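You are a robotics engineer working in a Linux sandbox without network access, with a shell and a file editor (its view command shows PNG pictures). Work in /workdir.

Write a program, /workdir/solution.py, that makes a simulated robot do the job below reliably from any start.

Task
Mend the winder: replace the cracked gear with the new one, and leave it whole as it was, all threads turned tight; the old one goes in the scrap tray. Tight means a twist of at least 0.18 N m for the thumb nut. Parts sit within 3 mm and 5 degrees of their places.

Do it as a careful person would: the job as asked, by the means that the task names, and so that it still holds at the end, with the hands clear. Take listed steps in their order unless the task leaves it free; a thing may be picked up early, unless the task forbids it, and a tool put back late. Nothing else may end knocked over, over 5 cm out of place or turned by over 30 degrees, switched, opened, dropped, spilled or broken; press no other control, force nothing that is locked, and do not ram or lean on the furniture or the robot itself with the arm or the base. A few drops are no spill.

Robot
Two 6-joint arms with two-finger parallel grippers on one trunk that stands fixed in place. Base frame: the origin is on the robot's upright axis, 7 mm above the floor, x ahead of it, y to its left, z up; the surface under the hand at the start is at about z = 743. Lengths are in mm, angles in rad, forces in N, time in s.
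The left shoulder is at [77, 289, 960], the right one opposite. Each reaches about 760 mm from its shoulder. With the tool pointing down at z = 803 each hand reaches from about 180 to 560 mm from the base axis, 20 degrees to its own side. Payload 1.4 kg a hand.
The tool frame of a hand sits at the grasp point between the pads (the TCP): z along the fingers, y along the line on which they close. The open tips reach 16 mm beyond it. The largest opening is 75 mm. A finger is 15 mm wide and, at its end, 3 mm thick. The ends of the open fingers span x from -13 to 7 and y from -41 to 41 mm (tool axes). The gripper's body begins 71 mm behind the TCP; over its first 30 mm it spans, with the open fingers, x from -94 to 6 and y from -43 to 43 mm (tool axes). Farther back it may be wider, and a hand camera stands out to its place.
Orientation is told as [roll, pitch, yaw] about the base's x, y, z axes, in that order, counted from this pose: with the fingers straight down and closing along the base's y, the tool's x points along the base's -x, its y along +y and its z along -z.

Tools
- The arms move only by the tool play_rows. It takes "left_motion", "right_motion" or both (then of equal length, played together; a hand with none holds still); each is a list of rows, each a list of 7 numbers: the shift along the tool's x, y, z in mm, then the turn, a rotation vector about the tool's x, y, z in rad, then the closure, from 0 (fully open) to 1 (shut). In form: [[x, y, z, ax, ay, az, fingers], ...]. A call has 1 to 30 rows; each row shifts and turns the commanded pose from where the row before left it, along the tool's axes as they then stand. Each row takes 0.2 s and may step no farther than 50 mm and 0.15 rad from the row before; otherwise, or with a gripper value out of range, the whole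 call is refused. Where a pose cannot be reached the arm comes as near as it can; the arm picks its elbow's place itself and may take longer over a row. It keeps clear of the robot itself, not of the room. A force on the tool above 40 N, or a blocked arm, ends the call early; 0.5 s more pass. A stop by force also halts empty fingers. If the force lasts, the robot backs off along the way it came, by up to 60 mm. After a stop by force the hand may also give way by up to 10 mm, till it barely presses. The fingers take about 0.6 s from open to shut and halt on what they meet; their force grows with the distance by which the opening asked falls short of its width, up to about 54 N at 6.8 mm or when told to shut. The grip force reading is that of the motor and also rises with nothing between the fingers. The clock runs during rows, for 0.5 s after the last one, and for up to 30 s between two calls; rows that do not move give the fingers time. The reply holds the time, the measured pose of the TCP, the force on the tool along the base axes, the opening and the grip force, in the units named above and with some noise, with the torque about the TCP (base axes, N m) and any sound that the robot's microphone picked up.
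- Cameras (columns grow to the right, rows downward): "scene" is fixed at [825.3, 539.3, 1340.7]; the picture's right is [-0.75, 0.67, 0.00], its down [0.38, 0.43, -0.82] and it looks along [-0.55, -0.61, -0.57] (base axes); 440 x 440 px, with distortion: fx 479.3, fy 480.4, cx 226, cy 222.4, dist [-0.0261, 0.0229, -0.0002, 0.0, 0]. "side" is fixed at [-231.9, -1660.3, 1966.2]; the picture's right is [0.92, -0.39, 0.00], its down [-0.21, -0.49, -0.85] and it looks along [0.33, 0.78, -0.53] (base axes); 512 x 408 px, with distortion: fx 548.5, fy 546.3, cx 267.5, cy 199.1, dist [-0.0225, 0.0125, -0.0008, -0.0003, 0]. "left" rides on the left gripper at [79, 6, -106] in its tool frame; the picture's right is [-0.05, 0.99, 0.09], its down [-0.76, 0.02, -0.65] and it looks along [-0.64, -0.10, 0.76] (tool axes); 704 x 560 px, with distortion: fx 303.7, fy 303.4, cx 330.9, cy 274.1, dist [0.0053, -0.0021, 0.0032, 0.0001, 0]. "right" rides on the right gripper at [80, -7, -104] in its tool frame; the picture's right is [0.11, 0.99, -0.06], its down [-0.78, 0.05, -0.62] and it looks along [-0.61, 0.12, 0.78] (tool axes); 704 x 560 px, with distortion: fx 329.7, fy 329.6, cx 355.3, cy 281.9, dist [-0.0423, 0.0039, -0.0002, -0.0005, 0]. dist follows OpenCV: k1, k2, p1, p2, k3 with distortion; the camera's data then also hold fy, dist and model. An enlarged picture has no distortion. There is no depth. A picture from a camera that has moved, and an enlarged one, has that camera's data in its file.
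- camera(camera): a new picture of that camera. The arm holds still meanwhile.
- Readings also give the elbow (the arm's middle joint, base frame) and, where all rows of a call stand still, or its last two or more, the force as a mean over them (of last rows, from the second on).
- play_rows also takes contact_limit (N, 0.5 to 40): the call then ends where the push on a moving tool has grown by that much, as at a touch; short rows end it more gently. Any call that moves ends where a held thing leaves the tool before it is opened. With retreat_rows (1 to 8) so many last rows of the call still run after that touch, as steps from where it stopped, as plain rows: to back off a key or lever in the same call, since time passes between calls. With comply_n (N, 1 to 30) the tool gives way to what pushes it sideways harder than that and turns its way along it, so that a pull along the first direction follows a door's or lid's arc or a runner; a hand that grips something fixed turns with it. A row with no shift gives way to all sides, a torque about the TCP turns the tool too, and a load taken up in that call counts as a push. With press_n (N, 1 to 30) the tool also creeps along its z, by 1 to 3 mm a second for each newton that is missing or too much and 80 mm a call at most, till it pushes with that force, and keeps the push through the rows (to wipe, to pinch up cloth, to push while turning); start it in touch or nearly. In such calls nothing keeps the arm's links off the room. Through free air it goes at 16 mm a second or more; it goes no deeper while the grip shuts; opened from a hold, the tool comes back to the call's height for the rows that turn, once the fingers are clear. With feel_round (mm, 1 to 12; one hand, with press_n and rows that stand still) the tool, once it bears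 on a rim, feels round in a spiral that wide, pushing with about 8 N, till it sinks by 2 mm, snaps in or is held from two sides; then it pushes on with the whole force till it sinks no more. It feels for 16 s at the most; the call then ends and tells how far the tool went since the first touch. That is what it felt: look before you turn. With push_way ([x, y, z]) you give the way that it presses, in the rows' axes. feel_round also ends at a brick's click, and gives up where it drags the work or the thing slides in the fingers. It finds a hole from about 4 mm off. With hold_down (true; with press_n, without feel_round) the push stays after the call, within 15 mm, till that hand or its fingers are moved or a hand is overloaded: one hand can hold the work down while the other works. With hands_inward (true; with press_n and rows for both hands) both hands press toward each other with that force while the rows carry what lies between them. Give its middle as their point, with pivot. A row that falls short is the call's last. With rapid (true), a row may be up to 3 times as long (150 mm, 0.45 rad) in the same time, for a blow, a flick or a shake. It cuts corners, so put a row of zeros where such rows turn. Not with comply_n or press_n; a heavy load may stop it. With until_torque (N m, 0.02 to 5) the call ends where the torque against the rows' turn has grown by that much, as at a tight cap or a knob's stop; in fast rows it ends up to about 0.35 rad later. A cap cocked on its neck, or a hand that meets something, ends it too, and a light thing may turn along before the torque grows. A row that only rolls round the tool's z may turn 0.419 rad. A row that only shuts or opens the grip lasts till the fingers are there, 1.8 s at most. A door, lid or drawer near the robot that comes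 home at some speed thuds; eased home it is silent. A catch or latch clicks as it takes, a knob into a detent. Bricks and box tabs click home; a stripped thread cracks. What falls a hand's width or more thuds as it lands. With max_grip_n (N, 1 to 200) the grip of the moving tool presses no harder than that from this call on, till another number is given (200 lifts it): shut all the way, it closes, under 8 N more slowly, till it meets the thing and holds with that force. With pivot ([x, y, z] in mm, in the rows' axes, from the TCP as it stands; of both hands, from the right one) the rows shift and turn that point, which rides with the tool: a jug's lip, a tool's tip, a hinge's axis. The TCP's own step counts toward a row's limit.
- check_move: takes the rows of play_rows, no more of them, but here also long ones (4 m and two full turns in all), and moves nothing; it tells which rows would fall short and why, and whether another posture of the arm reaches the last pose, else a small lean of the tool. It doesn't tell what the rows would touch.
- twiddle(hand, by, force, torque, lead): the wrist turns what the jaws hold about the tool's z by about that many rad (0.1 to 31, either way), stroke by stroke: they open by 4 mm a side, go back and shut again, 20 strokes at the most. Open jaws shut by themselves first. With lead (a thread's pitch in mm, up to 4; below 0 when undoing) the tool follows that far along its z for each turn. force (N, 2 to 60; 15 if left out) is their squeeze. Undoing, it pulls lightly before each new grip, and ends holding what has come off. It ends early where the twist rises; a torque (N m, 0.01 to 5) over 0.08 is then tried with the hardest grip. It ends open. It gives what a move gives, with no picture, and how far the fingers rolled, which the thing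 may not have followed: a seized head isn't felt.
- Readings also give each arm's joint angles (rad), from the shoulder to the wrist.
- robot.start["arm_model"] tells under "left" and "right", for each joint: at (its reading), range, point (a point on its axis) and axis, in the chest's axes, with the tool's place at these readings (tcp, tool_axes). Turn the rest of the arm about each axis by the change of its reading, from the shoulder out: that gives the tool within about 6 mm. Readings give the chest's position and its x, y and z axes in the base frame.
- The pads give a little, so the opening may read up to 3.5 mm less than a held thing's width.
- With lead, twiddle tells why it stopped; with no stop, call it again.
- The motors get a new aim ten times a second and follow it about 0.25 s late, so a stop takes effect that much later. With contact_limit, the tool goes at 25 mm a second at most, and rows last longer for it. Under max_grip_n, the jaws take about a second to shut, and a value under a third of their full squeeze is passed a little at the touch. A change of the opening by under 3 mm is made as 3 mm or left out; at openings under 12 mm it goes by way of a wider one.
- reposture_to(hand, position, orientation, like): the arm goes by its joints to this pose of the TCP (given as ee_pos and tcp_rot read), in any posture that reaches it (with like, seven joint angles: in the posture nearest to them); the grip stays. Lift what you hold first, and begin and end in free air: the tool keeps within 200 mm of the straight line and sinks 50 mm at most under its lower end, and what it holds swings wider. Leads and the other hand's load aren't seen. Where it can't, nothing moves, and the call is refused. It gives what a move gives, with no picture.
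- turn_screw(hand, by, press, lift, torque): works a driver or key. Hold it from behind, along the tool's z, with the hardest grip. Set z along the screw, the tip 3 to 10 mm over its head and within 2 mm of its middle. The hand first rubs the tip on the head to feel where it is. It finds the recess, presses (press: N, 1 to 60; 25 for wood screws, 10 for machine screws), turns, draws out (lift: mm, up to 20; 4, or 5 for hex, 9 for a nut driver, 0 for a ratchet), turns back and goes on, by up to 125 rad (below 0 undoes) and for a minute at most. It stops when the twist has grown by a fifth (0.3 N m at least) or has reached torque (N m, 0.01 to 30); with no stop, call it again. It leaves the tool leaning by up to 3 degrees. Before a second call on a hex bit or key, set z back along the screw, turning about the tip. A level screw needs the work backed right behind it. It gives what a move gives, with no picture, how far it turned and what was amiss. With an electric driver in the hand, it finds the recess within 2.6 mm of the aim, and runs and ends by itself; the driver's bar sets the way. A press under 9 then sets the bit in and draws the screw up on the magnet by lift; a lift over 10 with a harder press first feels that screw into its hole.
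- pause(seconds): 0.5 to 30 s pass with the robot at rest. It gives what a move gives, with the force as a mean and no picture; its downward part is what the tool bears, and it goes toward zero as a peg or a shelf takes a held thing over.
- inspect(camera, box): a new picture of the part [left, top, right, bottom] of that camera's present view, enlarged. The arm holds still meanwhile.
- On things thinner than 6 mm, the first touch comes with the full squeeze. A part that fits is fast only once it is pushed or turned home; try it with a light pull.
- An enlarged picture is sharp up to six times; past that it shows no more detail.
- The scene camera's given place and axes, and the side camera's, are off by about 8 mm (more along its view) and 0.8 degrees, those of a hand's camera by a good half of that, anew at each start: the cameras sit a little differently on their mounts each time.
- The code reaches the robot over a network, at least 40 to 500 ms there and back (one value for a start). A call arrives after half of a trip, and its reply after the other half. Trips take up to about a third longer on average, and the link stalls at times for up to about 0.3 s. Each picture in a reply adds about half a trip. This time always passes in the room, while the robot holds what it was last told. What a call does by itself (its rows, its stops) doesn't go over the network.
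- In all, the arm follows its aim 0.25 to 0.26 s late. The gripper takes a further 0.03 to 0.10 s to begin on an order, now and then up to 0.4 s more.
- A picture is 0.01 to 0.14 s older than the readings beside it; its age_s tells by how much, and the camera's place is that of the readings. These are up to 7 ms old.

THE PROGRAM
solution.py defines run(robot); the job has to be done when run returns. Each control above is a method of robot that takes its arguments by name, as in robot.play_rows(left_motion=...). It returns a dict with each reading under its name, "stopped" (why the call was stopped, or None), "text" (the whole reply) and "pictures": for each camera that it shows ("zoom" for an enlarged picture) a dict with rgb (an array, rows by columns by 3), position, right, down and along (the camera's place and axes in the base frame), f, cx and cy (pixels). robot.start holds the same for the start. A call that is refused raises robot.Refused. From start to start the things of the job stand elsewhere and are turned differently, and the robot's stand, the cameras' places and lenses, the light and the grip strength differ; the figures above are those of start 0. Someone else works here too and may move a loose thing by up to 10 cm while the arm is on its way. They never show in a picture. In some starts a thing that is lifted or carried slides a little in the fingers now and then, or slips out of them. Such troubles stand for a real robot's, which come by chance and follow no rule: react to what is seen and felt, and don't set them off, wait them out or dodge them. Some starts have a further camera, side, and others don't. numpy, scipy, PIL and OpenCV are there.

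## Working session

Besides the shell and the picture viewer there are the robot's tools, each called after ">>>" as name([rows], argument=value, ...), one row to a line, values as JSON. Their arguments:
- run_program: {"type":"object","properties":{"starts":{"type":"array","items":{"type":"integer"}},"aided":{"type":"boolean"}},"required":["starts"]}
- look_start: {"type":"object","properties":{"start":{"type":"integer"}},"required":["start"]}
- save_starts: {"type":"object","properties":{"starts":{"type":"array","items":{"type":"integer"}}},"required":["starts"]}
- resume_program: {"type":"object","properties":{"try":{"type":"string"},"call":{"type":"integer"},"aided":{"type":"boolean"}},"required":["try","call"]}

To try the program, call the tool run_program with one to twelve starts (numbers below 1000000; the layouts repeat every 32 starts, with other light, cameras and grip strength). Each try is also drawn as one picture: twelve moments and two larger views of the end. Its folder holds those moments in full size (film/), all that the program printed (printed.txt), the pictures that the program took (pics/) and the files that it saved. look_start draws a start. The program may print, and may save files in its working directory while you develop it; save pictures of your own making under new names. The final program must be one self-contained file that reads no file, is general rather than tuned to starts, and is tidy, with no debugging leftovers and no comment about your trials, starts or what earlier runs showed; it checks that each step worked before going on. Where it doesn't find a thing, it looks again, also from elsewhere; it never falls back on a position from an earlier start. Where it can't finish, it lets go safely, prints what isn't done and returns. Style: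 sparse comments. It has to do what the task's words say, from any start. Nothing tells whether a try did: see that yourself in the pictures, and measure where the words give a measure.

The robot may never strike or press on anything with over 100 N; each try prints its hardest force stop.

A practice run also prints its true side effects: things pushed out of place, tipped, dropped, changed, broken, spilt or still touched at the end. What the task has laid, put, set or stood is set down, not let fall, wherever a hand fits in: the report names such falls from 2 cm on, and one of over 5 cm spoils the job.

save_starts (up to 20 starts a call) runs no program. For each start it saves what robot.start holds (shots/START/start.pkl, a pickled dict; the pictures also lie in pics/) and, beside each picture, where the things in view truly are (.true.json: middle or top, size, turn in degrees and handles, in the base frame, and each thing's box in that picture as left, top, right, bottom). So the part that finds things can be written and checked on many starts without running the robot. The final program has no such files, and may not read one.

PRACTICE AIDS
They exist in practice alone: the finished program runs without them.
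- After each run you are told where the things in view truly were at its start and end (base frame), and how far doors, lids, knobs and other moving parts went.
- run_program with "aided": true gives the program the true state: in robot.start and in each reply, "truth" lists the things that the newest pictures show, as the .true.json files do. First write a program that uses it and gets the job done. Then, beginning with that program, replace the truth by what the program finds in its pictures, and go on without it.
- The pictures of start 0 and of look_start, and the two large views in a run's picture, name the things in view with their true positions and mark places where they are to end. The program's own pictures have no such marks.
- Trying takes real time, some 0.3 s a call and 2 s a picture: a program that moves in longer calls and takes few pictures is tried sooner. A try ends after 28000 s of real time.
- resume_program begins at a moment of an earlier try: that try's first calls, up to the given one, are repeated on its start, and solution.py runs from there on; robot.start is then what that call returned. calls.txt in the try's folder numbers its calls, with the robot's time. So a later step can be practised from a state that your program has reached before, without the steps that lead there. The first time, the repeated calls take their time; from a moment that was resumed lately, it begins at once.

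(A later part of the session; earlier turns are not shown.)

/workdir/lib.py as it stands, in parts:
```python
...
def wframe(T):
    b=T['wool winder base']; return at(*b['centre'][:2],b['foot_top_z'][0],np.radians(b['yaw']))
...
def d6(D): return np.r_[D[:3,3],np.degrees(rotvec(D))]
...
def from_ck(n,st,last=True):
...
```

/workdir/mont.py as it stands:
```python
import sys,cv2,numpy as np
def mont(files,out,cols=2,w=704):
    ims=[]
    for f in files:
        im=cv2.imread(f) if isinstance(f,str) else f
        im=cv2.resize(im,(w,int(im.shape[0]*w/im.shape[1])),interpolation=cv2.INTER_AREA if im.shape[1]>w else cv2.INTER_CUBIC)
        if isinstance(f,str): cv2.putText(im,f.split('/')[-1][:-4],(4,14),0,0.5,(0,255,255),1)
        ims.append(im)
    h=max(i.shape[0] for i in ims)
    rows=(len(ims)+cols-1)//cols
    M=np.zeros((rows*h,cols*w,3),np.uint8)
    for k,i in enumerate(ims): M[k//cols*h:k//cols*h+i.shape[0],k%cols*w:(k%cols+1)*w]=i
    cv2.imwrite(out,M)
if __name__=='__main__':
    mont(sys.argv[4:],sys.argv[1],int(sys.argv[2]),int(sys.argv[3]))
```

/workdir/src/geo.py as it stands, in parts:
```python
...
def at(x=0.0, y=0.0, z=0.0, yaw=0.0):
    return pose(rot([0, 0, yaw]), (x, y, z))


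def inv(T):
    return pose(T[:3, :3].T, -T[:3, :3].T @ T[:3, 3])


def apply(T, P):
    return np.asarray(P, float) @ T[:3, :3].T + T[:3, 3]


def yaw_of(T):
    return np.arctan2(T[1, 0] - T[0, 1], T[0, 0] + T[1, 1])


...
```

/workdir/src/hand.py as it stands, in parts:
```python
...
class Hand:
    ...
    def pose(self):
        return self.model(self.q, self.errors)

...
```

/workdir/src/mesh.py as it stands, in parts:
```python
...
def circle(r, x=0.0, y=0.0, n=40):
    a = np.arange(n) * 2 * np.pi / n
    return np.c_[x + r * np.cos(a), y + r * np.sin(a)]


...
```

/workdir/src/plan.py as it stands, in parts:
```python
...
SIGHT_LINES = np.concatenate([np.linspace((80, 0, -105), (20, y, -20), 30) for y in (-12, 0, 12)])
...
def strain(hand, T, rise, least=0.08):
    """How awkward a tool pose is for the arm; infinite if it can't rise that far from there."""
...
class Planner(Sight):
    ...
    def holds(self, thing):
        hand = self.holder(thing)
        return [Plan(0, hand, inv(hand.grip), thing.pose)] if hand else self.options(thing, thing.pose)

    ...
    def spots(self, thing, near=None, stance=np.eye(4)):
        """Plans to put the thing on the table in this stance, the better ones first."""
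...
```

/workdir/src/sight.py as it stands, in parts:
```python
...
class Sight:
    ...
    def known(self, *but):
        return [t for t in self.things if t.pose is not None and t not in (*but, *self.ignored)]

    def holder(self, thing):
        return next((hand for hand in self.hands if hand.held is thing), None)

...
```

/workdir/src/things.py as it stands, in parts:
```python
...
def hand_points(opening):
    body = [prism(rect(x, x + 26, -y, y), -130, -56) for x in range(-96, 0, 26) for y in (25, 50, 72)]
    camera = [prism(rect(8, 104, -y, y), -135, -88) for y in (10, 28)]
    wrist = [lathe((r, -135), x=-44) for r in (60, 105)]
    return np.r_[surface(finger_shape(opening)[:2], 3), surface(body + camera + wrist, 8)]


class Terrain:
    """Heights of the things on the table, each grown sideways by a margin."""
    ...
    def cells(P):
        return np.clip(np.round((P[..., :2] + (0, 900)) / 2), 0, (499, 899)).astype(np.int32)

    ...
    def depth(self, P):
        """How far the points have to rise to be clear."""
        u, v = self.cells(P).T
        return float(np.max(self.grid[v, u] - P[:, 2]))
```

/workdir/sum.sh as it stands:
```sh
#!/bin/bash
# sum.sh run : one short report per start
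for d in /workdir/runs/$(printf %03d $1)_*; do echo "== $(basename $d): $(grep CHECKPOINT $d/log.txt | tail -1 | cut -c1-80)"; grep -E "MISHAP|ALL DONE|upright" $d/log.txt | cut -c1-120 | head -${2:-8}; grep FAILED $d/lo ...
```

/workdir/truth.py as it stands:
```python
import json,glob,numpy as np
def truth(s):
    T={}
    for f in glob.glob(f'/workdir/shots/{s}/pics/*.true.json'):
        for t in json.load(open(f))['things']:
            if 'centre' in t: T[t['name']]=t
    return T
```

```bash
cd /workdir && cat lib.py exp/t_plan.py; for s in 39 12; do echo == $s; grep -vE "^\[[0-9]+\] (turn|reach miss|LOOK .* thumb nut True)" runs/023_start$s/log.txt | tail -22 | cut -c1-220; done
```

```text
import pickle,glob,time,sys,os
for _f in ['geo','kin','mesh','view','shapes','hand','things','sight','plan','search','job']:
    if os.path.exists(f'/workdir/src/{_f}.py'): exec(compile(open(f'/workdir/src/{_f}.py').read(),f'/workdir/src/{_f}.py','exec'))
from mont import mont
log=rel_str=lambda *a:None
DEG=np.array([1,1,1,57.3,57.3,57.3])
from truth import truth
np.set_printoptions(precision=2, suppress=True, linewidth=200)
def wframe(T):
    b=T['wool winder base']; return at(*b['centre'][:2],b['foot_top_z'][0],np.radians(b['yaw']))
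def draw(v,items,others=(),k=1,count=1000):
    im=cv2.resize(v.rgb[...,::-1],None,fx=k,fy=k,interpolation=cv2.INTER_CUBIC).copy()
    cols=[(0,255,0),(255,255,0),(255,0,255),(0,255,255),(255,128,0),(0,128,255)]
    for i,(sh,T) in enumerate(items):
        rows=v.outline(sh,T,[*others,*[o for j,o in enumerate(items) if j!=i]],count)
        for u in (v.project(apply(T,rows[:,:3]))+0.5)*k-0.5:
            cv2.circle(im,(int(round(u[0])),int(round(u[1]))),0 if k<2 else 1,cols[i%6],-1)
    return im
def d6(D): return np.r_[D[:3,3],np.degrees(rotvec(D))]
import json
from PIL import Image
def rundir(n,st=None):
    return sorted(glob.glob(f'/workdir/runs/{int(n):03d}_*' if st is None else f'/workdir/runs/{int(n):03d}_start{st}'))[0]
def snaps(d):
    out=[]
    with open(d+'/snaps.pkl','rb') as f:
        while True:
            try: out.append(pickle.load(f))
            except EOFError: return out
def loadpic(d,call):
    C=[int(l.split()[0]) for l in open(d+'/calls.txt') if l.split()[-1] in('inspect','camera')]
    F=sorted([f for f in glob.glob(d+'/pics/*.png') if not os.path.basename(f).startswith('000')],key=lambda f:int(os.path.basename(f).split('_')[0]))
    f=F[C.index(call)-len(C)];p=json.load(open(f[:-3]+'json'));p['rgb']=np.array(Image.open(f).convert('RGB'));return p
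class _R: pass
def bench(st=0,cls=None):
    r=_R();r.start=pickle.load(open(f'/workdir/shots/{st}/start.pkl','rb'));return (cls or Job)(r)
def restore(B,s):
    h=B.hands[s['side']=='right']
    for o in B.hands: o.held=None
    h.mount,h.q,h.errors,h.cov,h.grip=s['mount'],s['q'],s['errors'].copy(),s['cov'].copy(),s['grip'];h.reply={h.side+'_width':s['width']}
    for t in B.things:
        t.pose=s['poses'].get(t.name);t.seated=t.name in s['seated']
        t.lost,t.askew,t.fallen=s.get('flags',{}).get(t.name,(False,)*3)
        if t.name==s['held']: h.held=t
    return h
def overlay(d,s,B,k=1):
    v=View(loadpic(d,s['call']));eye=inv(s['camera'])
    items=[(t.shape,eye@s['poses'][t.name]) for t in B.things if t.name in s['poses'] and any(x.drawn for x in t.shape)]+[(finger_shape(s['width']),inv(s['mount']))]
    im=draw(v,items,k=k,count=250);cv2.putText(im,f"{s['call']} {s['tag']}",(5,20),0,.7,(0,255,255),2);return im
def from_ck(n,st,last=True):
    "bench restored from a run's last checkpoint and last snaps"
    d=rundir(n,st);B=bench(st%32);f=max(glob.glob(d+'/ck_*.pkl'),key=lambda f:int(f.split('_')[-1][:-4]));c=pickle.load(open(f,'rb'))
    B.__dict__.update(c['extra'])
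    for h,x,ch in zip(B.hands,c['hands'],c['chains']): h.__dict__.update(x);h.held=None;h.chain.__dict__.update(ch)
    for s in snaps(d):
        if last is True or s['call']<=last: restore(B,s)
    return B
# offline: survey from run 15's pictures, then plan the whole job on true poses
from lib import *
ims=[]
for st in map(int,sys.argv[2:]):
    d=rundir(15,st);B=bench(st);T=truth(st);Wt=wframe(T);t0=time.time()
    for s in snaps(d):
        if s['tag']!='wide':continue
        L=B.leaflet.pose;h=restore(B,s);B.leaflet.pose=L;h.picture=lambda:View(loadpic(d,s['call']));B.overview(h)
    for th in(B.new,B.tray):
        t=T[th.name];th.pose=B.base.pose@inv(Wt)@at(*t['centre'][:2],t['foot_top_z'][0],np.radians(t['yaw']))
    out=[f'{st} t{time.time()-t0:.0f}'];marks=[]
    def desc(p): return f"{p.hand.side[0]}{np.degrees(tilt_of(p.grasp@pose(DOWN))):.0f}/{p.cost:.1f}"
    def pick(thing,plan): out.append(thing.name[:6]+' '+desc(plan));plan.hand.held=thing;thing.seated=False;plan.hand.grip=inv(plan.grasp)
    def put(hand,goal,seated=False): hand.held.pose=goal;hand.held.seated=seated;marks.append(apply(goal,hand.held.points));hand.held=None
    B.pick=pick;B.set_down=B.scrap=put;B.fit=B.start_nut=lambda h,g:put(h,g,True)
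    marks+=[apply(t.pose,t.points) for t in(B.new,B.tray,B.leaflet,B.base)]
    try:
        B.park(B.cone);B.park(B.crank);h,g,lo,hi=B.stroke();out.append(f'stroke {h.side[0]}{np.degrees(tilt_of(g@pose(DOWN))):.0f} {lo:.1f} {hi:.1f}')
        B.park(B.nut);B.park(B.bridge);B.scrap_old();B.refit(B.new);B.refit(B.bridge);B.refit(B.nut);B.refit(B.crank);B.refit(B.cone)
    except Trouble as e: out.append('!!!'+str(e))
    print(' | '.join(out),f't{time.time()-t0:.0f}',flush=True)
    im=np.dstack([B.bare*120+B.top*60]*3).astype(np.uint8)
    for k,P in enumerate(marks):
        u,v=Terrain.cells(P).T;im[v,u]=[(0,0,255),(0,255,0),(255,0,0),(0,255,255),(255,0,255),(255,255,0)][k%6]
    cv2.imwrite(f'/tmp/p{st:02d}.png',im.transpose(1,0,2)[380:80:-1,700:150:-1])
== 39
[100] REC crank False [-274. 86. -1.] M 0.18 361
[103] LOOK left winder True W 0.69 [-2.3 -1.7 -3.1 -0. 0.2 -0.3] [0. 0. 0.] y0.0 t0.0 TRUE [440 -82 751] y-39 t0
[105] recognise crank 0.67 False [-83.2 88.4 9.1] y16.3 t15.7 TRUE [-83 93 -3] y16 t16
[105] REC crank True [-74. 37. 10.] M 0.67 393
[108] LOOK left scrap tray True M 0.87 [0.2 -0.4 0.3 -0.1 -0.1 -0.1] [-273.2 85.4 -0.7] y178.5 t0.4 TRUE [-274 83 0] y-1 t0
[109] LOOK left cone True M 0.72 [1.7 -3.9 -1.2 0.2 -0.1 4.7] [-190.8 -21.8 -0.4] y69.6 t0.1 TRUE [-190 -24 0] y65 t0
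[112] LOOK left crank True M 0.64 [1.2 0.2 -1.1 -0.3 0.1 0. ] [-82.4 89.3 8. ] y16.3 t16.0 TRUE [-83 93 -3] y16 t16
[114] LOOK left crank True M 0.63 [0. -0.6 0.1 0. -0.1 0.1] [-82. 88.8 8.1] y16.4 t15.9 TRUE [-83 93 -3] y16 t16
[116] LOOK left crank True M 0.61 [-0.2 -0.3 -0.1 -0. 0. -0. ] [-82. 88.5 8. ] y16.4 t16.0 TRUE [-83 93 -3] y16 t16
[118] lift 0 [1.02 -0.07 5.81 -0.31 -0.52 0.02]
[119] LOOK left crank True M 0.66 [0.3 0.1 0.3 -0.1 -0.2 -0.9] [-83. 88.6 20.3] y15.5 t16.0 TRUE [-84 93 9] y15 t16
[122] LOOK left crank True M 0.64 [-0.1 0. 0. -0. -0. -0.1] [-134.7 109.1 25.3] y-75.0 t0.5 TRUE [-138 108 25] y-75 t1
[123] set down [-1.93 0.67 -0.08 0.07 0.3 -0.17]
[124] LOOK left crank True M 0.54 [0.2 -0.2 -0.1 -0.1 -0. 0.1] [-137.1 107.4 -0.4] y-75.1 t0.2 TRUE [-141 107 0] y-75 t1
[128] LOOK left crank True M 0.65 [0.6 1.5 0.1 0.1 -0.2 0.2] [-137.6 108.9 -0.3] y-74.9 t0.2 TRUE [-141 107 0] y-75 t0
[128] CHECKPOINT take off the crank 438 357.4
[128] stroke left -1.6 1.6 0.0
[132] LOOK left scrap tray True M 0.87 [0.4 -0.3 0.2 0. -0.2 -0.2] [-273.2 85.5 -0.8] y178.5 t0.5 TRUE [-274 83 0] y-1 t0
[133] LOOK left crank True M 0.65 [-0.9 1.8 -0.6 0.3 0.1 -0.4] [-139.4 109.8 -0.9] y-75.3 t0.4 TRUE [-141 107 0] y-75 t0
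[134] LOOK left cone True M 0.71 [1.6 -3.7 -1.5 0.3 -0.1 3.8] [-191. -21.7 -0.7] y68.7 t0.2 TRUE [-190 -24 0] y65 t0
[219] pull [-1.5 1.55 6.11 0.53 0.44 -0.09]
[221] FAILED Traceback (most recent call last): File "solution.py", line 1892, in run job.persist(*step); job.done = k + 1; checkpoint(job, name) ~~~~~~~~~~~^^^^^^^ File "solution.py", line 1750, in persist return step(*
== 12
[319] recognise bridge 0.17 False [9.8 51.3 -2.6] y4.9 t21.8 TRUE [0 17 26] y6 t51
[319] REC bridge False [80. 0. 0.] M 0.17 835
[322] recognise bridge 0.38 False [-99.4 42.9 41.6] y-174.8 t20.0 TRUE [0 17 26] y6 t51
[322] REC bridge False [-80. 0. 0.] M 0.38 842
[324] REC bridge False [-214. 53. -1.] M 0.22 846
[327] LOOK right winder True W 0.63 [0.2 0.8 0.2 -0.1 -0.4 -0.1] [0. 0. 0.] y0.0 t0.0 TRUE [366 5 742] y-46 t0
[328] REC bridge False [2. 7. 10.] M 0.31 857
[330] REC bridge False [-254. -47. 0.] M 0.33 861
[333] recognise bridge 0.22 True [22.6 -140.9 110.6] y178.1 t25.6 TRUE [0 17 26] y6 t51
[333] REC bridge False [0. 0. 0.] M 0.22 869
[335] REC bridge False [80. 0. 0.] M 0.20 874
[336] REC bridge False [-80. 0. 0.] M 0.25 879
[337] REC bridge False [-214. 53. -1.] M 0.30 882
[340] LOOK left winder True W 0.54 [-1.5 -1.3 -0.2 -0. 0.4 -0.5] [0. 0. 0.] y0.0 t0.0 TRUE [366 5 742] y-46 t0
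[344] recognise bridge 0.37 False [-25.2 50.6 -0.4] y0.4 t0.1 TRUE [0 17 26] y6 t51
[344] REC bridge False [2. 7. 10.] M 0.37 899
[348] recognise bridge 0.35 False [-104.3 42.9 42.1] y-174.4 t25.7 TRUE [0 17 26] y6 t51
[348] REC bridge False [-83. 99. -0.] M 0.35 907
[349] REC bridge False [0. 0. 0.] M 0.35 910
[353] recognise bridge 0.46 True [17.7 53. -16.2] y0.5 t4.6 TRUE [0 17 26] y6 t51
[353] REC bridge True [80. 0. 0.] M 0.46 922
[353] FAILED Traceback (most recent call last): File "solution.py", line 1892, in run job.persist(*step); job.done = k + 1; checkpoint(job, name) ~~~~~~~~~~~^^^^^^^ File "solution.py", line 1750, in persist return step(*
```

```bash
cd /workdir && for r in 17 19 21; do ./sum.sh $r 5; done 2>&1 | cut -c1-150 | head -90
```

```text
== 017_start0: [403] CHECKPOINT cone in 992 976.5
[209] MISHAP the new gear isn't seen
== 017_start12: [51] CHECKPOINT survey 78 62.0
[103] MISHAP the right arm was stopped on its way
[106] MISHAP the right arm was stopped on its way
[109] MISHAP the right arm was stopped on its way
[112] MISHAP the right arm was stopped on its way
56, in travel raise Mishap(f"the {hand.side} arm was stopped on its way") <run_path>.Mishap: the right arm was stopped on its way
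== 017_start14: [439] CHECKPOINT cone in 1111 1108.7
[251] MISHAP the bridge isn't seen
== 017_start3: [233] CHECKPOINT gear in 599 551.2
[241] MISHAP the bridge slipped from the fingers
g raise Trouble(f"no hand can bring the {thing.name} to its place") <run_path>.Trouble: no hand can bring the bridge to its place
== 017_start5: [213] CHECKPOINT nut parked 523 465.5
e Trouble(f"no hand can bring the {thing.name} to its place") <run_path>.Trouble: no hand can bring the cracked gear to its place
== 017_start7: [393] CHECKPOINT cone in 1067 1047.8
== 019_start1: [299] CHECKPOINT put back the bridge 744 667.8
[248] MISHAP the fingers don't get round the bridge
y", line 1534, in screw_on raise Trouble("the thumb nut doesn't come tight") <run_path>.Trouble: the thumb nut doesn't come tight
== 019_start10: [268] CHECKPOINT put back the bridge 712 678.7
y", line 1534, in screw_on raise Trouble("the thumb nut doesn't come tight") <run_path>.Trouble: the thumb nut doesn't come tight
== 019_start11: [226] CHECKPOINT fit the new gear 616 544.7
[229] MISHAP the bridge isn't seen
g raise Trouble(f"no hand can bring the {thing.name} to its place") <run_path>.Trouble: no hand can bring the bridge to its place
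== 019_start12: [215] CHECKPOINT put the cracked gear in the scrap tray 577 501.2
raise Trouble(f"no hand can bring the {thing.name} to its place") <run_path>.Trouble: no hand can bring the new gear to its place
== 019_start13: [264] CHECKPOINT put back the bridge 682 612.4
y", line 1534, in screw_on raise Trouble("the thumb nut doesn't come tight") <run_path>.Trouble: the thumb nut doesn't come tight
== 019_start15: [280] CHECKPOINT put back the bridge 771 756.3
[732] MISHAP the winder isn't where it was
y", line 1534, in screw_on raise Trouble("the thumb nut doesn't come tight") <run_path>.Trouble: the thumb nut doesn't come tight
== 019_start2: [253] CHECKPOINT put back the bridge 721 677.3
y", line 1534, in screw_on raise Trouble("the thumb nut doesn't come tight") <run_path>.Trouble: the thumb nut doesn't come tight
== 019_start4: [220] CHECKPOINT put the cracked gear in the scrap tray 622 586.9
raise Trouble(f"no hand can bring the {thing.name} to its place") <run_path>.Trouble: no hand can bring the new gear to its place
== 019_start5: [81] CHECKPOINT take off the crank 196 165.4
[198] MISHAP the thumb nut doesn't come free
[202] MISHAP the thumb nut isn't seen
lution.py", line 1200, in find raise Trouble(f"the {thing.name} can't be found") <run_path>.Trouble: the thumb nut can't be found
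== 019_start6: [294] CHECKPOINT put back the bridge 754 698.3
y", line 1534, in screw_on raise Trouble("the thumb nut doesn't come tight") <run_path>.Trouble: the thumb nut doesn't come tight
== 019_start8: [272] CHECKPOINT put back the bridge 730 671.4
y", line 1534, in screw_on raise Trouble("the thumb nut doesn't come tight") <run_path>.Trouble: the thumb nut doesn't come tight
== 019_start9: [290] CHECKPOINT put back the bridge 722 651.4
y", line 1534, in screw_on raise Trouble("the thumb nut doesn't come tight") <run_path>.Trouble: the thumb nut doesn't come tight
== 021_start11: [453] CHECKPOINT take the hands clear 1171 1078.8
[384] MISHAP the crank isn't seen
[453] ALL DONE
== 021_start12: [211] CHECKPOINT put the cracked gear in the scrap tray 561 488.1
[214] MISHAP the new gear isn't seen
[237] MISHAP the new gear isn't seen
[268] MISHAP the fingers don't get round the new gear
raise Trouble(f"no hand can bring the {thing.name} to its place") <run_path>.Trouble: no hand can bring the new gear to its place
== 021_start3: [499] CHECKPOINT take the hands clear 1319 1173.7
[499] ALL DONE
== 021_start32: [456] CHECKPOINT take the hands clear 1315 1188.3
[456] ALL DONE
== 021_start33: [450] CHECKPOINT take the hands clear 1324 1250.1
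[450] ALL DONE
== 021_start38: [459] CHECKPOINT take the hands clear 1277 1164.3
[269] MISHAP the thumb nut isn't seen
[459] ALL DONE
== 021_start39: [187] CHECKPOINT take off the thumb nut 512 428.0
[195] MISHAP the bridge slipped from the fingers
[230] MISHAP the winder isn't where it was
[247] MISHAP the winder isn't where it was
[274] MISHAP the winder isn't where it was
[306] MISHAP the winder isn't where it was
^^^ File "solution.py", line 1620, in persist raise Trouble(mishap) from mishap <run_path>.Trouble: the winder isn't where it was
== 021_start4: [492] CHECKPOINT take the hands clear 1387 1296.7
[492] ALL DONE
== 021_start45: [646] CHECKPOINT put back the cone 1825 1602.9
[374] MISHAP the thumb nut doesn't go on
[455] MISHAP the thumb nut doesn't go on
k_all raise Trouble(f"the {things[0].name} isn't seen in its place") <run_path>.Trouble: the cracked gear isn't seen in its place
== 021_start46: [467] CHECKPOINT take the hands clear 1247 1140.3
[467] ALL DONE
== 021_start47: [473] CHECKPOINT take the hands clear 1222 1082.5
[473] ALL DONE
== 021_start5: [532] CHECKPOINT take the hands clear 1381 1194.7
[532] ALL DONE
```

```bash
cd /workdir && cat > /tmp/a.py <<'E'
from lib import *
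B=from_ck(23,39)
nut=B.nut;h=B.holder(nut);print(h and h.side, (inv(B.base.pose)@nut.pose)[:3,3], d6(h.grip))
P=hand_points(nut.opening)
print([apply(p.grasp,P)[:,2].min() for p in B.holds(nut)])
t=time.time();print(next(B.spots(nut),None),time.time()-t)
E
./py /tmp/a.py | head -30; tail -c 400 runs/023_start39/log.txt; grep -E "^\[(21[5-9]|22)" runs/023_start39/log.txt | cut -c1-200 | head -12
```

```text
left [-104.96   -0.77   63.98] [   1.36   -0.12   18.04  121.51 -131.52   -1.66]
[np.float64(1.8765457740283864)]
None 2.7409582138061523
olution.py", line 1892, in run job.persist(*step); job.done = k + 1; checkpoint(job, name) ~~~~~~~~~~~^^^^^^^ File "solution.py", line 1750, in persist return step(*things) File "solution.py", line 1615, in take_off self.park(thing) ~~~~~~~~~^^^^^^^ File "solution.py", line 1561, in park raise Trouble(f"there is no room for the {thing.name}") <run_path>.Trouble: there is no room for the thumb nut
[216] LOOK left thumb nut True W 0.74 [-1.4 -1.3 0. -0. 0.1 -0.2] M 0.56 [0. 0.1 -0.1 -0.1 -0. -1.4] [-102. 0. 47.3] y0.0 t0.0 TRUE [-102 0 48] y-156 t0
[216] reach miss [-0.26 0.46 -0.9 0.1 0.16 -0.05]
[218] turn 3.2 True [0.03 0.57 0.83] -3.096 [-0.14 -0.02 -0.03] [2.8 -0.4 1.4]
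[219] pull [-1.5 1.55 6.11 0.53 0.44 -0.09]
[221] LOOK left thumb nut True W 0.80 [0.5 -2. -0.7 0.5 -0.6 0.1] M 0.70 [-1. 0.6 1.7 -0.8 0.8 -0.7] [-105. -0.8 64. ] y-0.8 t1.3 TRUE [-105 0 63] y27 t1
[221] FAILED Traceback (most recent call last): File "solution.py", line 1892, in run job.persist(*step); job.done = k + 1; checkpoint(job, name) ~~~~~~~~~~~^^^^^^^ File "solution.py", line 1750, in p
```

```bash
cd /workdir && cat > /tmp/a.py <<'E'
from lib import *
B=from_ck(23,39)
self=B;thing=nut=B.nut;h=B.holder(nut)
stance=np.eye(4);near=None
P = hand_points(thing.opening)
choices = self.holds(thing)
near = thing.pose[:3, 3]
bare = self.bare & (Terrain(self.known(thing), self.table, 0).grid < self.table + 1)
terrain, P = Terrain(self.known(thing), self.table - 4, 10), np.r_[P, SIGHT_LINES]
im=np.dstack([bare*120+B.top*60]*3).astype(np.uint8)
bare=cv2.distanceTransform(bare.astype(np.uint8), cv2.DIST_L2, 3) * 2
places = apply(self.base.pose, [(x, y, 0) for x in range(-400, 401, 24) for y in range(-220, 130, 16)])
g=choices[0].grasp
n=0
for p in places:
    u,v=Terrain.cells(p)
    if bare[v,u]<21: continue
    ok=0
    for yaw in np.arange(12)*np.pi/6:
        spot=at(*p,yaw)
        a=terrain.depth(apply(spot@g,P))<0
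        if a: ok=max(ok,1)
        if a and strain(h,spot@g,60)<np.inf: ok=2;n+=1
    cv2.circle(im,(int(u),int(v)),2,[(0,0,255),(0,255,255),(0,255,0)][ok],-1)
print(n)
cv2.imwrite('/tmp/m.png',cv2.resize(im.transpose(1,0,2)[380:60:-1,700:150:-1],None,fx=1.5,fy=1.5))
E
./py /tmp/a.py | head -30
```

```text
0
```

View /tmp/m.png

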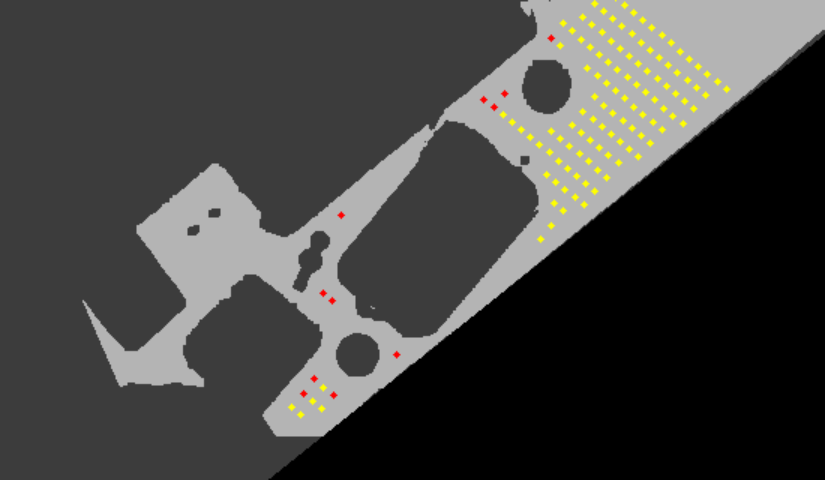

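```bash
cd /workdir && for s in 34 45 40 41 42; do echo == $s; grep -E "recognise|MISHAP|DROP|upright" runs/023_start$s/log.txt | tail -9 | cut -c1-160; done
```

```text
== 34
[101] recognise crank 0.68 False [-64.9 13.4 41.1] y-33.2 t0.2 TRUE [-65 14 41] y-33 t0
[317] DEV DROP new gear
[320] MISHAP the new gear slipped from the fingers
[325] recognise new gear 0.77 False [173.9 20.1 11. ] y113.1 t179.7 TRUE [174 19 0] y8 t0
[325] upright 3.1363456637999825 None
[338] DEV DROP cone
[344] MISHAP the cone isn't seen
[344] upright 3.1363456637999825 None
[344] FAILED n.py", line 1892, in run job.persist(*step); job.done = k + 1; checkpoint(job, name) ~~~~~~~~~~~^^^^^^^ File "solution.py", line 1749, in persist s
== 45
[24] recognise scrap tray 0.84 False [-252.3 -34.4 -0.4] y-175.7 t0.3 TRUE [-252 -36 0] y5 t0
[45] recognise new gear 0.59 False [221.4 61.5 0.9] y89.0 t0.2 TRUE [222 62 0] y12 t0
[78] DEV DROP crank
[81] MISHAP the crank slipped from the fingers
[89] recognise crank 0.59 True [-85.4 -142.8 16.3] y174.4 t168.4 TRUE [-83 -139 -32] y171 t168
[89] upright 2.9387956214265145 None
[89] FAILED tion.py", line 1892, in run job.persist(*step); job.done = k + 1; checkpoint(job, name) ~~~~~~~~~~~^^^^^^^ File "solution.py", line 1749, in persist
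== 40
[334] recognise cone 0.64 False [268.9 -40.6 -1.4] y-172.9 t0.2 TRUE [268 -44 0] y7 t0
[375] DEV DROP bridge
[378] MISHAP the bridge slipped from the fingers
[384] recognise bridge 0.83 False [267.7 77.2 -0.9] y-32.6 t0.9 TRUE [268 75 0] y-33 t0
[608] DEV DROP cone
[612] MISHAP the cone slipped from the fingers
[618] recognise cone 0.57 False [75.6 56.6 44.9] y-149.0 t166.5 TRUE [72 92 -20] y-30 t110
[618] upright 2.905681164743403 None
[618] FAILED ution.py", line 1892, in run job.persist(*step); job.done = k + 1; checkpoint(job, name) ~~~~~~~~~~~^^^^^^^ File "solution.py", line 1749, in persi
== 41
[375] MISHAP the cone isn't where it was
[375] upright 2.1379267658489445 (np.float64(2.1379267658489445), np.float64(2.1379267658489445))
[380] MISHAP the cone isn't where it was
[380] upright 2.1379267658489445 (np.float64(2.1379267658489445), np.float64(2.1379267658489445))
[385] MISHAP the cone isn't where it was
[385] upright 2.1379267658489445 (np.float64(2.1379267658489445), np.float64(2.1379267658489445))
[390] MISHAP the cone isn't where it was
[390] upright 2.1379267658489445 (np.float64(2.1379267658489445), np.float64(2.1379267658489445))
[395] MISHAP the cone isn't where it was
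== 42
[258] MISHAP the cracked gear slipped from the fingers
[263] recognise cracked gear 0.53 True [12.8 16.1 30.3] y78.5 t0.1 TRUE [12 19 30] y2 t0
[345] DEV DROP bridge
[348] MISHAP the bridge slipped from the fingers
[354] recognise bridge 0.75 False [282.4 60.5 -4.2] y-92.9 t3.8 TRUE [283 60 0] y-93 t180
[358] MISHAP the crank isn't where it was
[364] recognise crank 0.64 False [145.1 38.3 0. ] y-179.0 t0.3 TRUE [145 39 0] y-179 t0
[403] MISHAP the thumb nut isn't seen
[410] recognise thumb nut 0.69 False [-273.9 59.6 -1.2] y65.0 t0.9 TRUE [-275 58 0] y26 t0
```

```bash
cd /workdir && cat src/shapes.py && cat > /tmp/a.py <<'E'
from lib import *
B=from_ck(23,42)
for t in B.known(): P=inv(B.base.pose)@t.pose;print(t.name,P[:3,3],np.degrees(yaw_of(P)).round(),t.seated)
c=B.crank
H=B.holds(c);print(len(H),[(p.hand.side,round(p.cost,2)) for p in H[:5]])
E
./py /tmp/a.py | head -30; tail -5 runs/023_start42/log.txt | cut -c1-200
```

```text
WHEEL_X, GEAR_X, STUD_X, PIN_X = -27.0, 55.0, -102.0, 104.0
TRAY_FLOOR = 4.0
SMALL_FLANK = [(17.2, 2.6), (21.0, 2.0), (23.7, 0.8)]


def drive_hub():
    return [lathe((10.5, 10), (10.5, 21.8)), Solid((square(6.9), 21.8), (square(6.9), 31.7), (square(5.95), 33)),
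            lathe((4.25, 33))]


def base_shape():
    plate = Solid((rounded(120, 68, 15.5), 3), (rounded(120, 68, 15.5), 16), (rounded(118, 66, 13.5), 18))
    pillars = [lathe((8.5, 18), (8.5, 33), x=x) for x in (STUD_X, PIN_X)]
    washers = [lathe((8, 18), (8, 20), x=GEAR_X)]
    axles = [lathe((3.9, 20), (3.9, 50.5), (2.9, 52), x=x) for x in (WHEEL_X, GEAR_X)]
    pin = lathe((4.6, 33), (4.6, 41.5), (3.3, 44.6), x=PIN_X)
    stud = lathe((3.95, 33), (3.95, 47.5), (2.8, 49.7), x=STUD_X)
    guide = [lathe((1.4, 18), (1.4, 78), x=106, y=54), lathe((7, 78), (7, 91), x=106, y=54, drawn=False)]
    return [plate, *pillars, *washers, *axles, pin, stud, *guide]


def wheel_shape():
    return [prism(toothed(40, [(56.3, 2.65), (60.0, 2.08), (62.8, 0.9)]), 0, 10), *drive_hub()]


def gear_shape():
    return [prism(toothed(14, SMALL_FLANK, 0.5), 0, 10), *drive_hub()]


def bridge_shape():
    holes = [lathe((r, 8), x=x) for x, r in ((WHEEL_X, 11.2), (GEAR_X, 11.2), (STUD_X, 4.6), (PIN_X, 5.3))]
    return [prism(rect(-116, 116, -19, 19), 0, 8), *holes]


def cone_shape():
    return [lathe((28.1, 0), (28.1, 4)), lathe((22, 4), (17.6, 84), (16.1, 87.2)), Solid((rect(-16, 16, -0.8, 0.8), 87.4))]


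def crank_shape():
    return [lathe((15, 0), (15, 12), (14, 13), tone=-1), prism(rect(-7, 7, -41.7, 29), 3.5, 11.7, tone=-1),
            lathe((12, 4), (12, 17), (9, 20), y=29, tone=-1), Solid((square(7.35), 13)),
            lathe((6, 12), (8, 19.7), (8, 36), (5.5, 40), y=-34)]


def nut_shape():
    return [lathe((9, 0), (9, 8.5), tone=-1), lathe((14, 8.5), (14, 18.5), (13.2, 20), tone=-1, creased=False),
            lathe((13.2, 20)), lathe((4.35, 20))]


def tray_shape():
    rim = prism(rounded(64.5, 49.5, 10), 27, 27.2, tone=-1, creased=False)
    rim.faces = rim.faces[:0]
    walls = [rect(-63, -61, -44, 44), rect(61, 63, -44, 44), rect(-59, 59, -48, -46), rect(-59, 59, 46, 48)]
    return [rim, prism(rounded(62, 47, 9), 0, TRAY_FLOOR - 1, drawn=False), *[prism(w, 0, 26, drawn=False) for w in walls]]


def finger_shape(opening):
    levels = [(-61, -89, 3.7, 29.3), (-36, -55, 2.2, 17.7), (-11.6, -30.8, 0.75, 7.8), (16, -7.2, 0.1, 2.95)]
    fingers = [Solid(*[(rect(back, 5.1, *sorted(s * (opening / 2 + np.array([inner, outer])))), z)
                       for z, back, inner, outer in levels], tone=-1, creased=False) for s in (1, -1)]
    return [*fingers, prism(rect(-120, 8, -90, 90), -100, -54, drawn=False)]


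def leaflet_shape():
    card = Solid((rect(-210, 210, 0, 0.1), 0), (rect(-210, 210, 135, 135.1), 265), tone=1)
    card.faces = card.faces[:0]
    return [card, *[prism(rect(-215, 215, y - 6, 193), 0, 1.95 * y, drawn=False) for y in range(3, 136, 6)]]


def winder_sketch():
    return [prism(rounded(120, 68, 15.5, 3), 3, 17), lathe((60, 29), (60, 30), x=WHEEL_X),
            prism(rect(-116, 116, -19, 19), 33, 41), lathe((22, 46), (17.5, 128), x=GEAR_X),
            lathe((13.2, 46), (13.2, 61), x=STUD_X)]
winder [0. 0. 0.] 0.0 True
large gear [-27.   0.  20.] 2.0 True
cracked gear [-250.39  -21.92    7.14] 107.0 False
new gear [55.  0. 20.] -4.0 True
bridge [ 0.  0. 33.] 0.0 True
thumb nut [-102.      0.     40.73] 0.0 True
crank [145.15  38.27   0.01] -179.0 False
cone [ -87.31 -115.19    1.17] 28.0 False
scrap tray [-251.5  -20.3    3.1] -164.0 False
leaflet [ 33.13 126.5    0.  ] 13.0 False
0 []
[548] reach miss [-1.54 -5.59 2.31 -0.69 -0.39 -0.06]
[550] LOOK left thumb nut True W 0.78 [0.4 0.2 -0.2 0.2 -0.1 0. ] M 0.59 [0.1 0.1 -0.1 -0.1 0.2 -0.8] [-102. 0. 40.7] y0.0 t0.0 TRUE [-102 0 41] y166 t0
[550] reach miss [-0.17 -1.26 -0.53 -0.18 -0.05 0.12]
[550] CHECKPOINT screw on the thumb nut 1383 1306.9
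[550] FAILED ^ File "solution.py", line 1750, in persist return step(*things) File "solution.py", line 1624, in refit self.bring(thing, self.seats(thing), self.fit) ~~~~~~~~~~^^^^^^^^^^^^^^^^^^^^^^^^^
```

```bash
cd /workdir && cat > /tmp/a.py <<'E'
from lib import *
for st in range(16):
    T=truth(st);W=wframe(T);o=[f"{st:2d} W {W[:2,3].round()} {np.degrees(yaw_of(W)):.0f} robot {inv(W)[:2,3].round()}"]
    for n in('scrap tray','new gear','leaflet'):
        t=T[n];P=inv(W)@at(*t['centre'][:2],0,np.radians(t['yaw']));o.append(f"{n[:5]} {P[:2,3].round()} {np.degrees(yaw_of(P)):.0f}")
    print(' | '.join(o))
print([k for k in T])
E
./py /tmp/a.py | head -30; ls runs/021_start3/ | head -30
```

```text
 0 W [425. -14.] -75 robot [-124. -407.] | scrap [-270.   90.] -10 | new g [222.  39.] -29 | leafl [ 11. 239.] -4
 1 W [ 452. -223.] -68 robot [-376. -336.] | scrap [-339.  -20.] 11 | new g [165.  36.] -16 | leafl [-75. 203.] 13
 2 W [426.  -4.] -84 robot [ -49. -423.] | scrap [-278.   69.] -6 | new g [212.  23.] 10 | leafl [ 55. 225.] -6
calls.txt
ck_189.pkl
ck_210.pkl
ck_230.pkl
ck_257.pkl
ck_281.pkl
ck_42.pkl
ck_432.pkl
ck_461.pkl
ck_488.pkl
ck_498.pkl
ck_499.pkl
ck_59.pkl
ck_74.pkl
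film
film.png
log.txt
pics
printed.txt
snaps.pkl
solution.pyTraceback (most recent call last):
  File "/tmp/a.py", line 5, in <module>
    t=T[n];P=inv(W)@at(*t['centre'][:2],0,np.radians(t['yaw']));o.append(f"{n[:5]} {P[:2,3].round()} {np.degrees(yaw_of(P)):.0f}")
      ~^^^
KeyError: 'leaflet'
```

```bash
cd /workdir && sed -i "s/for n in('scrap tray','new gear','leaflet'):/for n in [n for n in ('scrap tray','new gear','leaflet') if n in T]:/" /tmp/a.py && ./py /tmp/a.py | head -30
```

```text
 0 W [425. -14.] -75 robot [-124. -407.] | scrap [-270.   90.] -10 | new g [222.  39.] -29 | leafl [ 11. 239.] -4
 1 W [ 452. -223.] -68 robot [-376. -336.] | scrap [-339.  -20.] 11 | new g [165.  36.] -16 | leafl [-75. 203.] 13
 2 W [426.  -4.] -84 robot [ -49. -423.] | scrap [-278.   69.] -6 | new g [212.  23.] 10 | leafl [ 55. 225.] -6
 3 W [509. -54.] -72 robot [-209. -467.] | scrap [-262.   70.] 19 | new g [265.  23.] -22
 4 W [446. -27.] -45 robot [-334. -296.] | scrap [-227.   43.] 4 | new g [294.  47.] -1 | leafl [ 68. 216.] -1
 5 W [505. -28.] -104 robot [  95. -497.] | scrap [-330.  -60.] 29 | new g [236.  70.] 31 | leafl [-25. 213.] 10
 6 W [471.  57.] -42 robot [-312. -358.] | scrap [-219.   18.] 8 | new g [210. -26.] 7 | leafl [ 59. 204.] 0
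 7 W [440. -82.] -39 robot [-394. -213.] | scrap [-274.   83.] -1 | new g [239.  12.] -55 | leafl [ 96. 212.] -11
 8 W [461.   3.] -99 robot [  75. -455.] | scrap [-275.    6.] 33 | new g [268.  36.] 30 | leafl [ 22. 232.] 10
 9 W [465.   7.] -97 robot [  64. -461.] | scrap [-227.   36.] 12 | new g [255.  52.] 42 | leafl [ 56. 222.] 6
10 W [389. -90.] -70 robot [-218. -335.] | scrap [-251.  -23.] 17 | new g [249.  83.] -1 | leafl [  9. 217.] 14
11 W [442.  30.] -88 robot [  15. -443.] | scrap [-259.   80.] -12 | new g [258.  92.] -10
12 W [366.   5.] -46 robot [-251. -267.] | scrap [-214.   51.] 5 | new g [251. 104.] 10 | leafl [ 30. 249.] 0
13 W [ 383. -115.] -73 robot [-222. -333.] | scrap [-252.  -36.] 5 | new g [222.  62.] 12 | leafl [-34. 218.] 15
14 W [427. -61.] -92 robot [ -46. -429.] | scrap [-287.    4.] 6 | new g [202.  74.] 33 | leafl [-28. 234.] 7
15 W [426. -92.] -79 robot [-172. -401.] | scrap [-300.  149.] 2 | new g [188.  82.] -22 | leafl [ -2. 237.] -4
['wool winder base', 'large gear', 'new gear', 'gear bridge', 'crank', 'winding cone', 'thumb nut', 'cracked gear', 'scrap tray', 'leaflet', 'felt pen']
```

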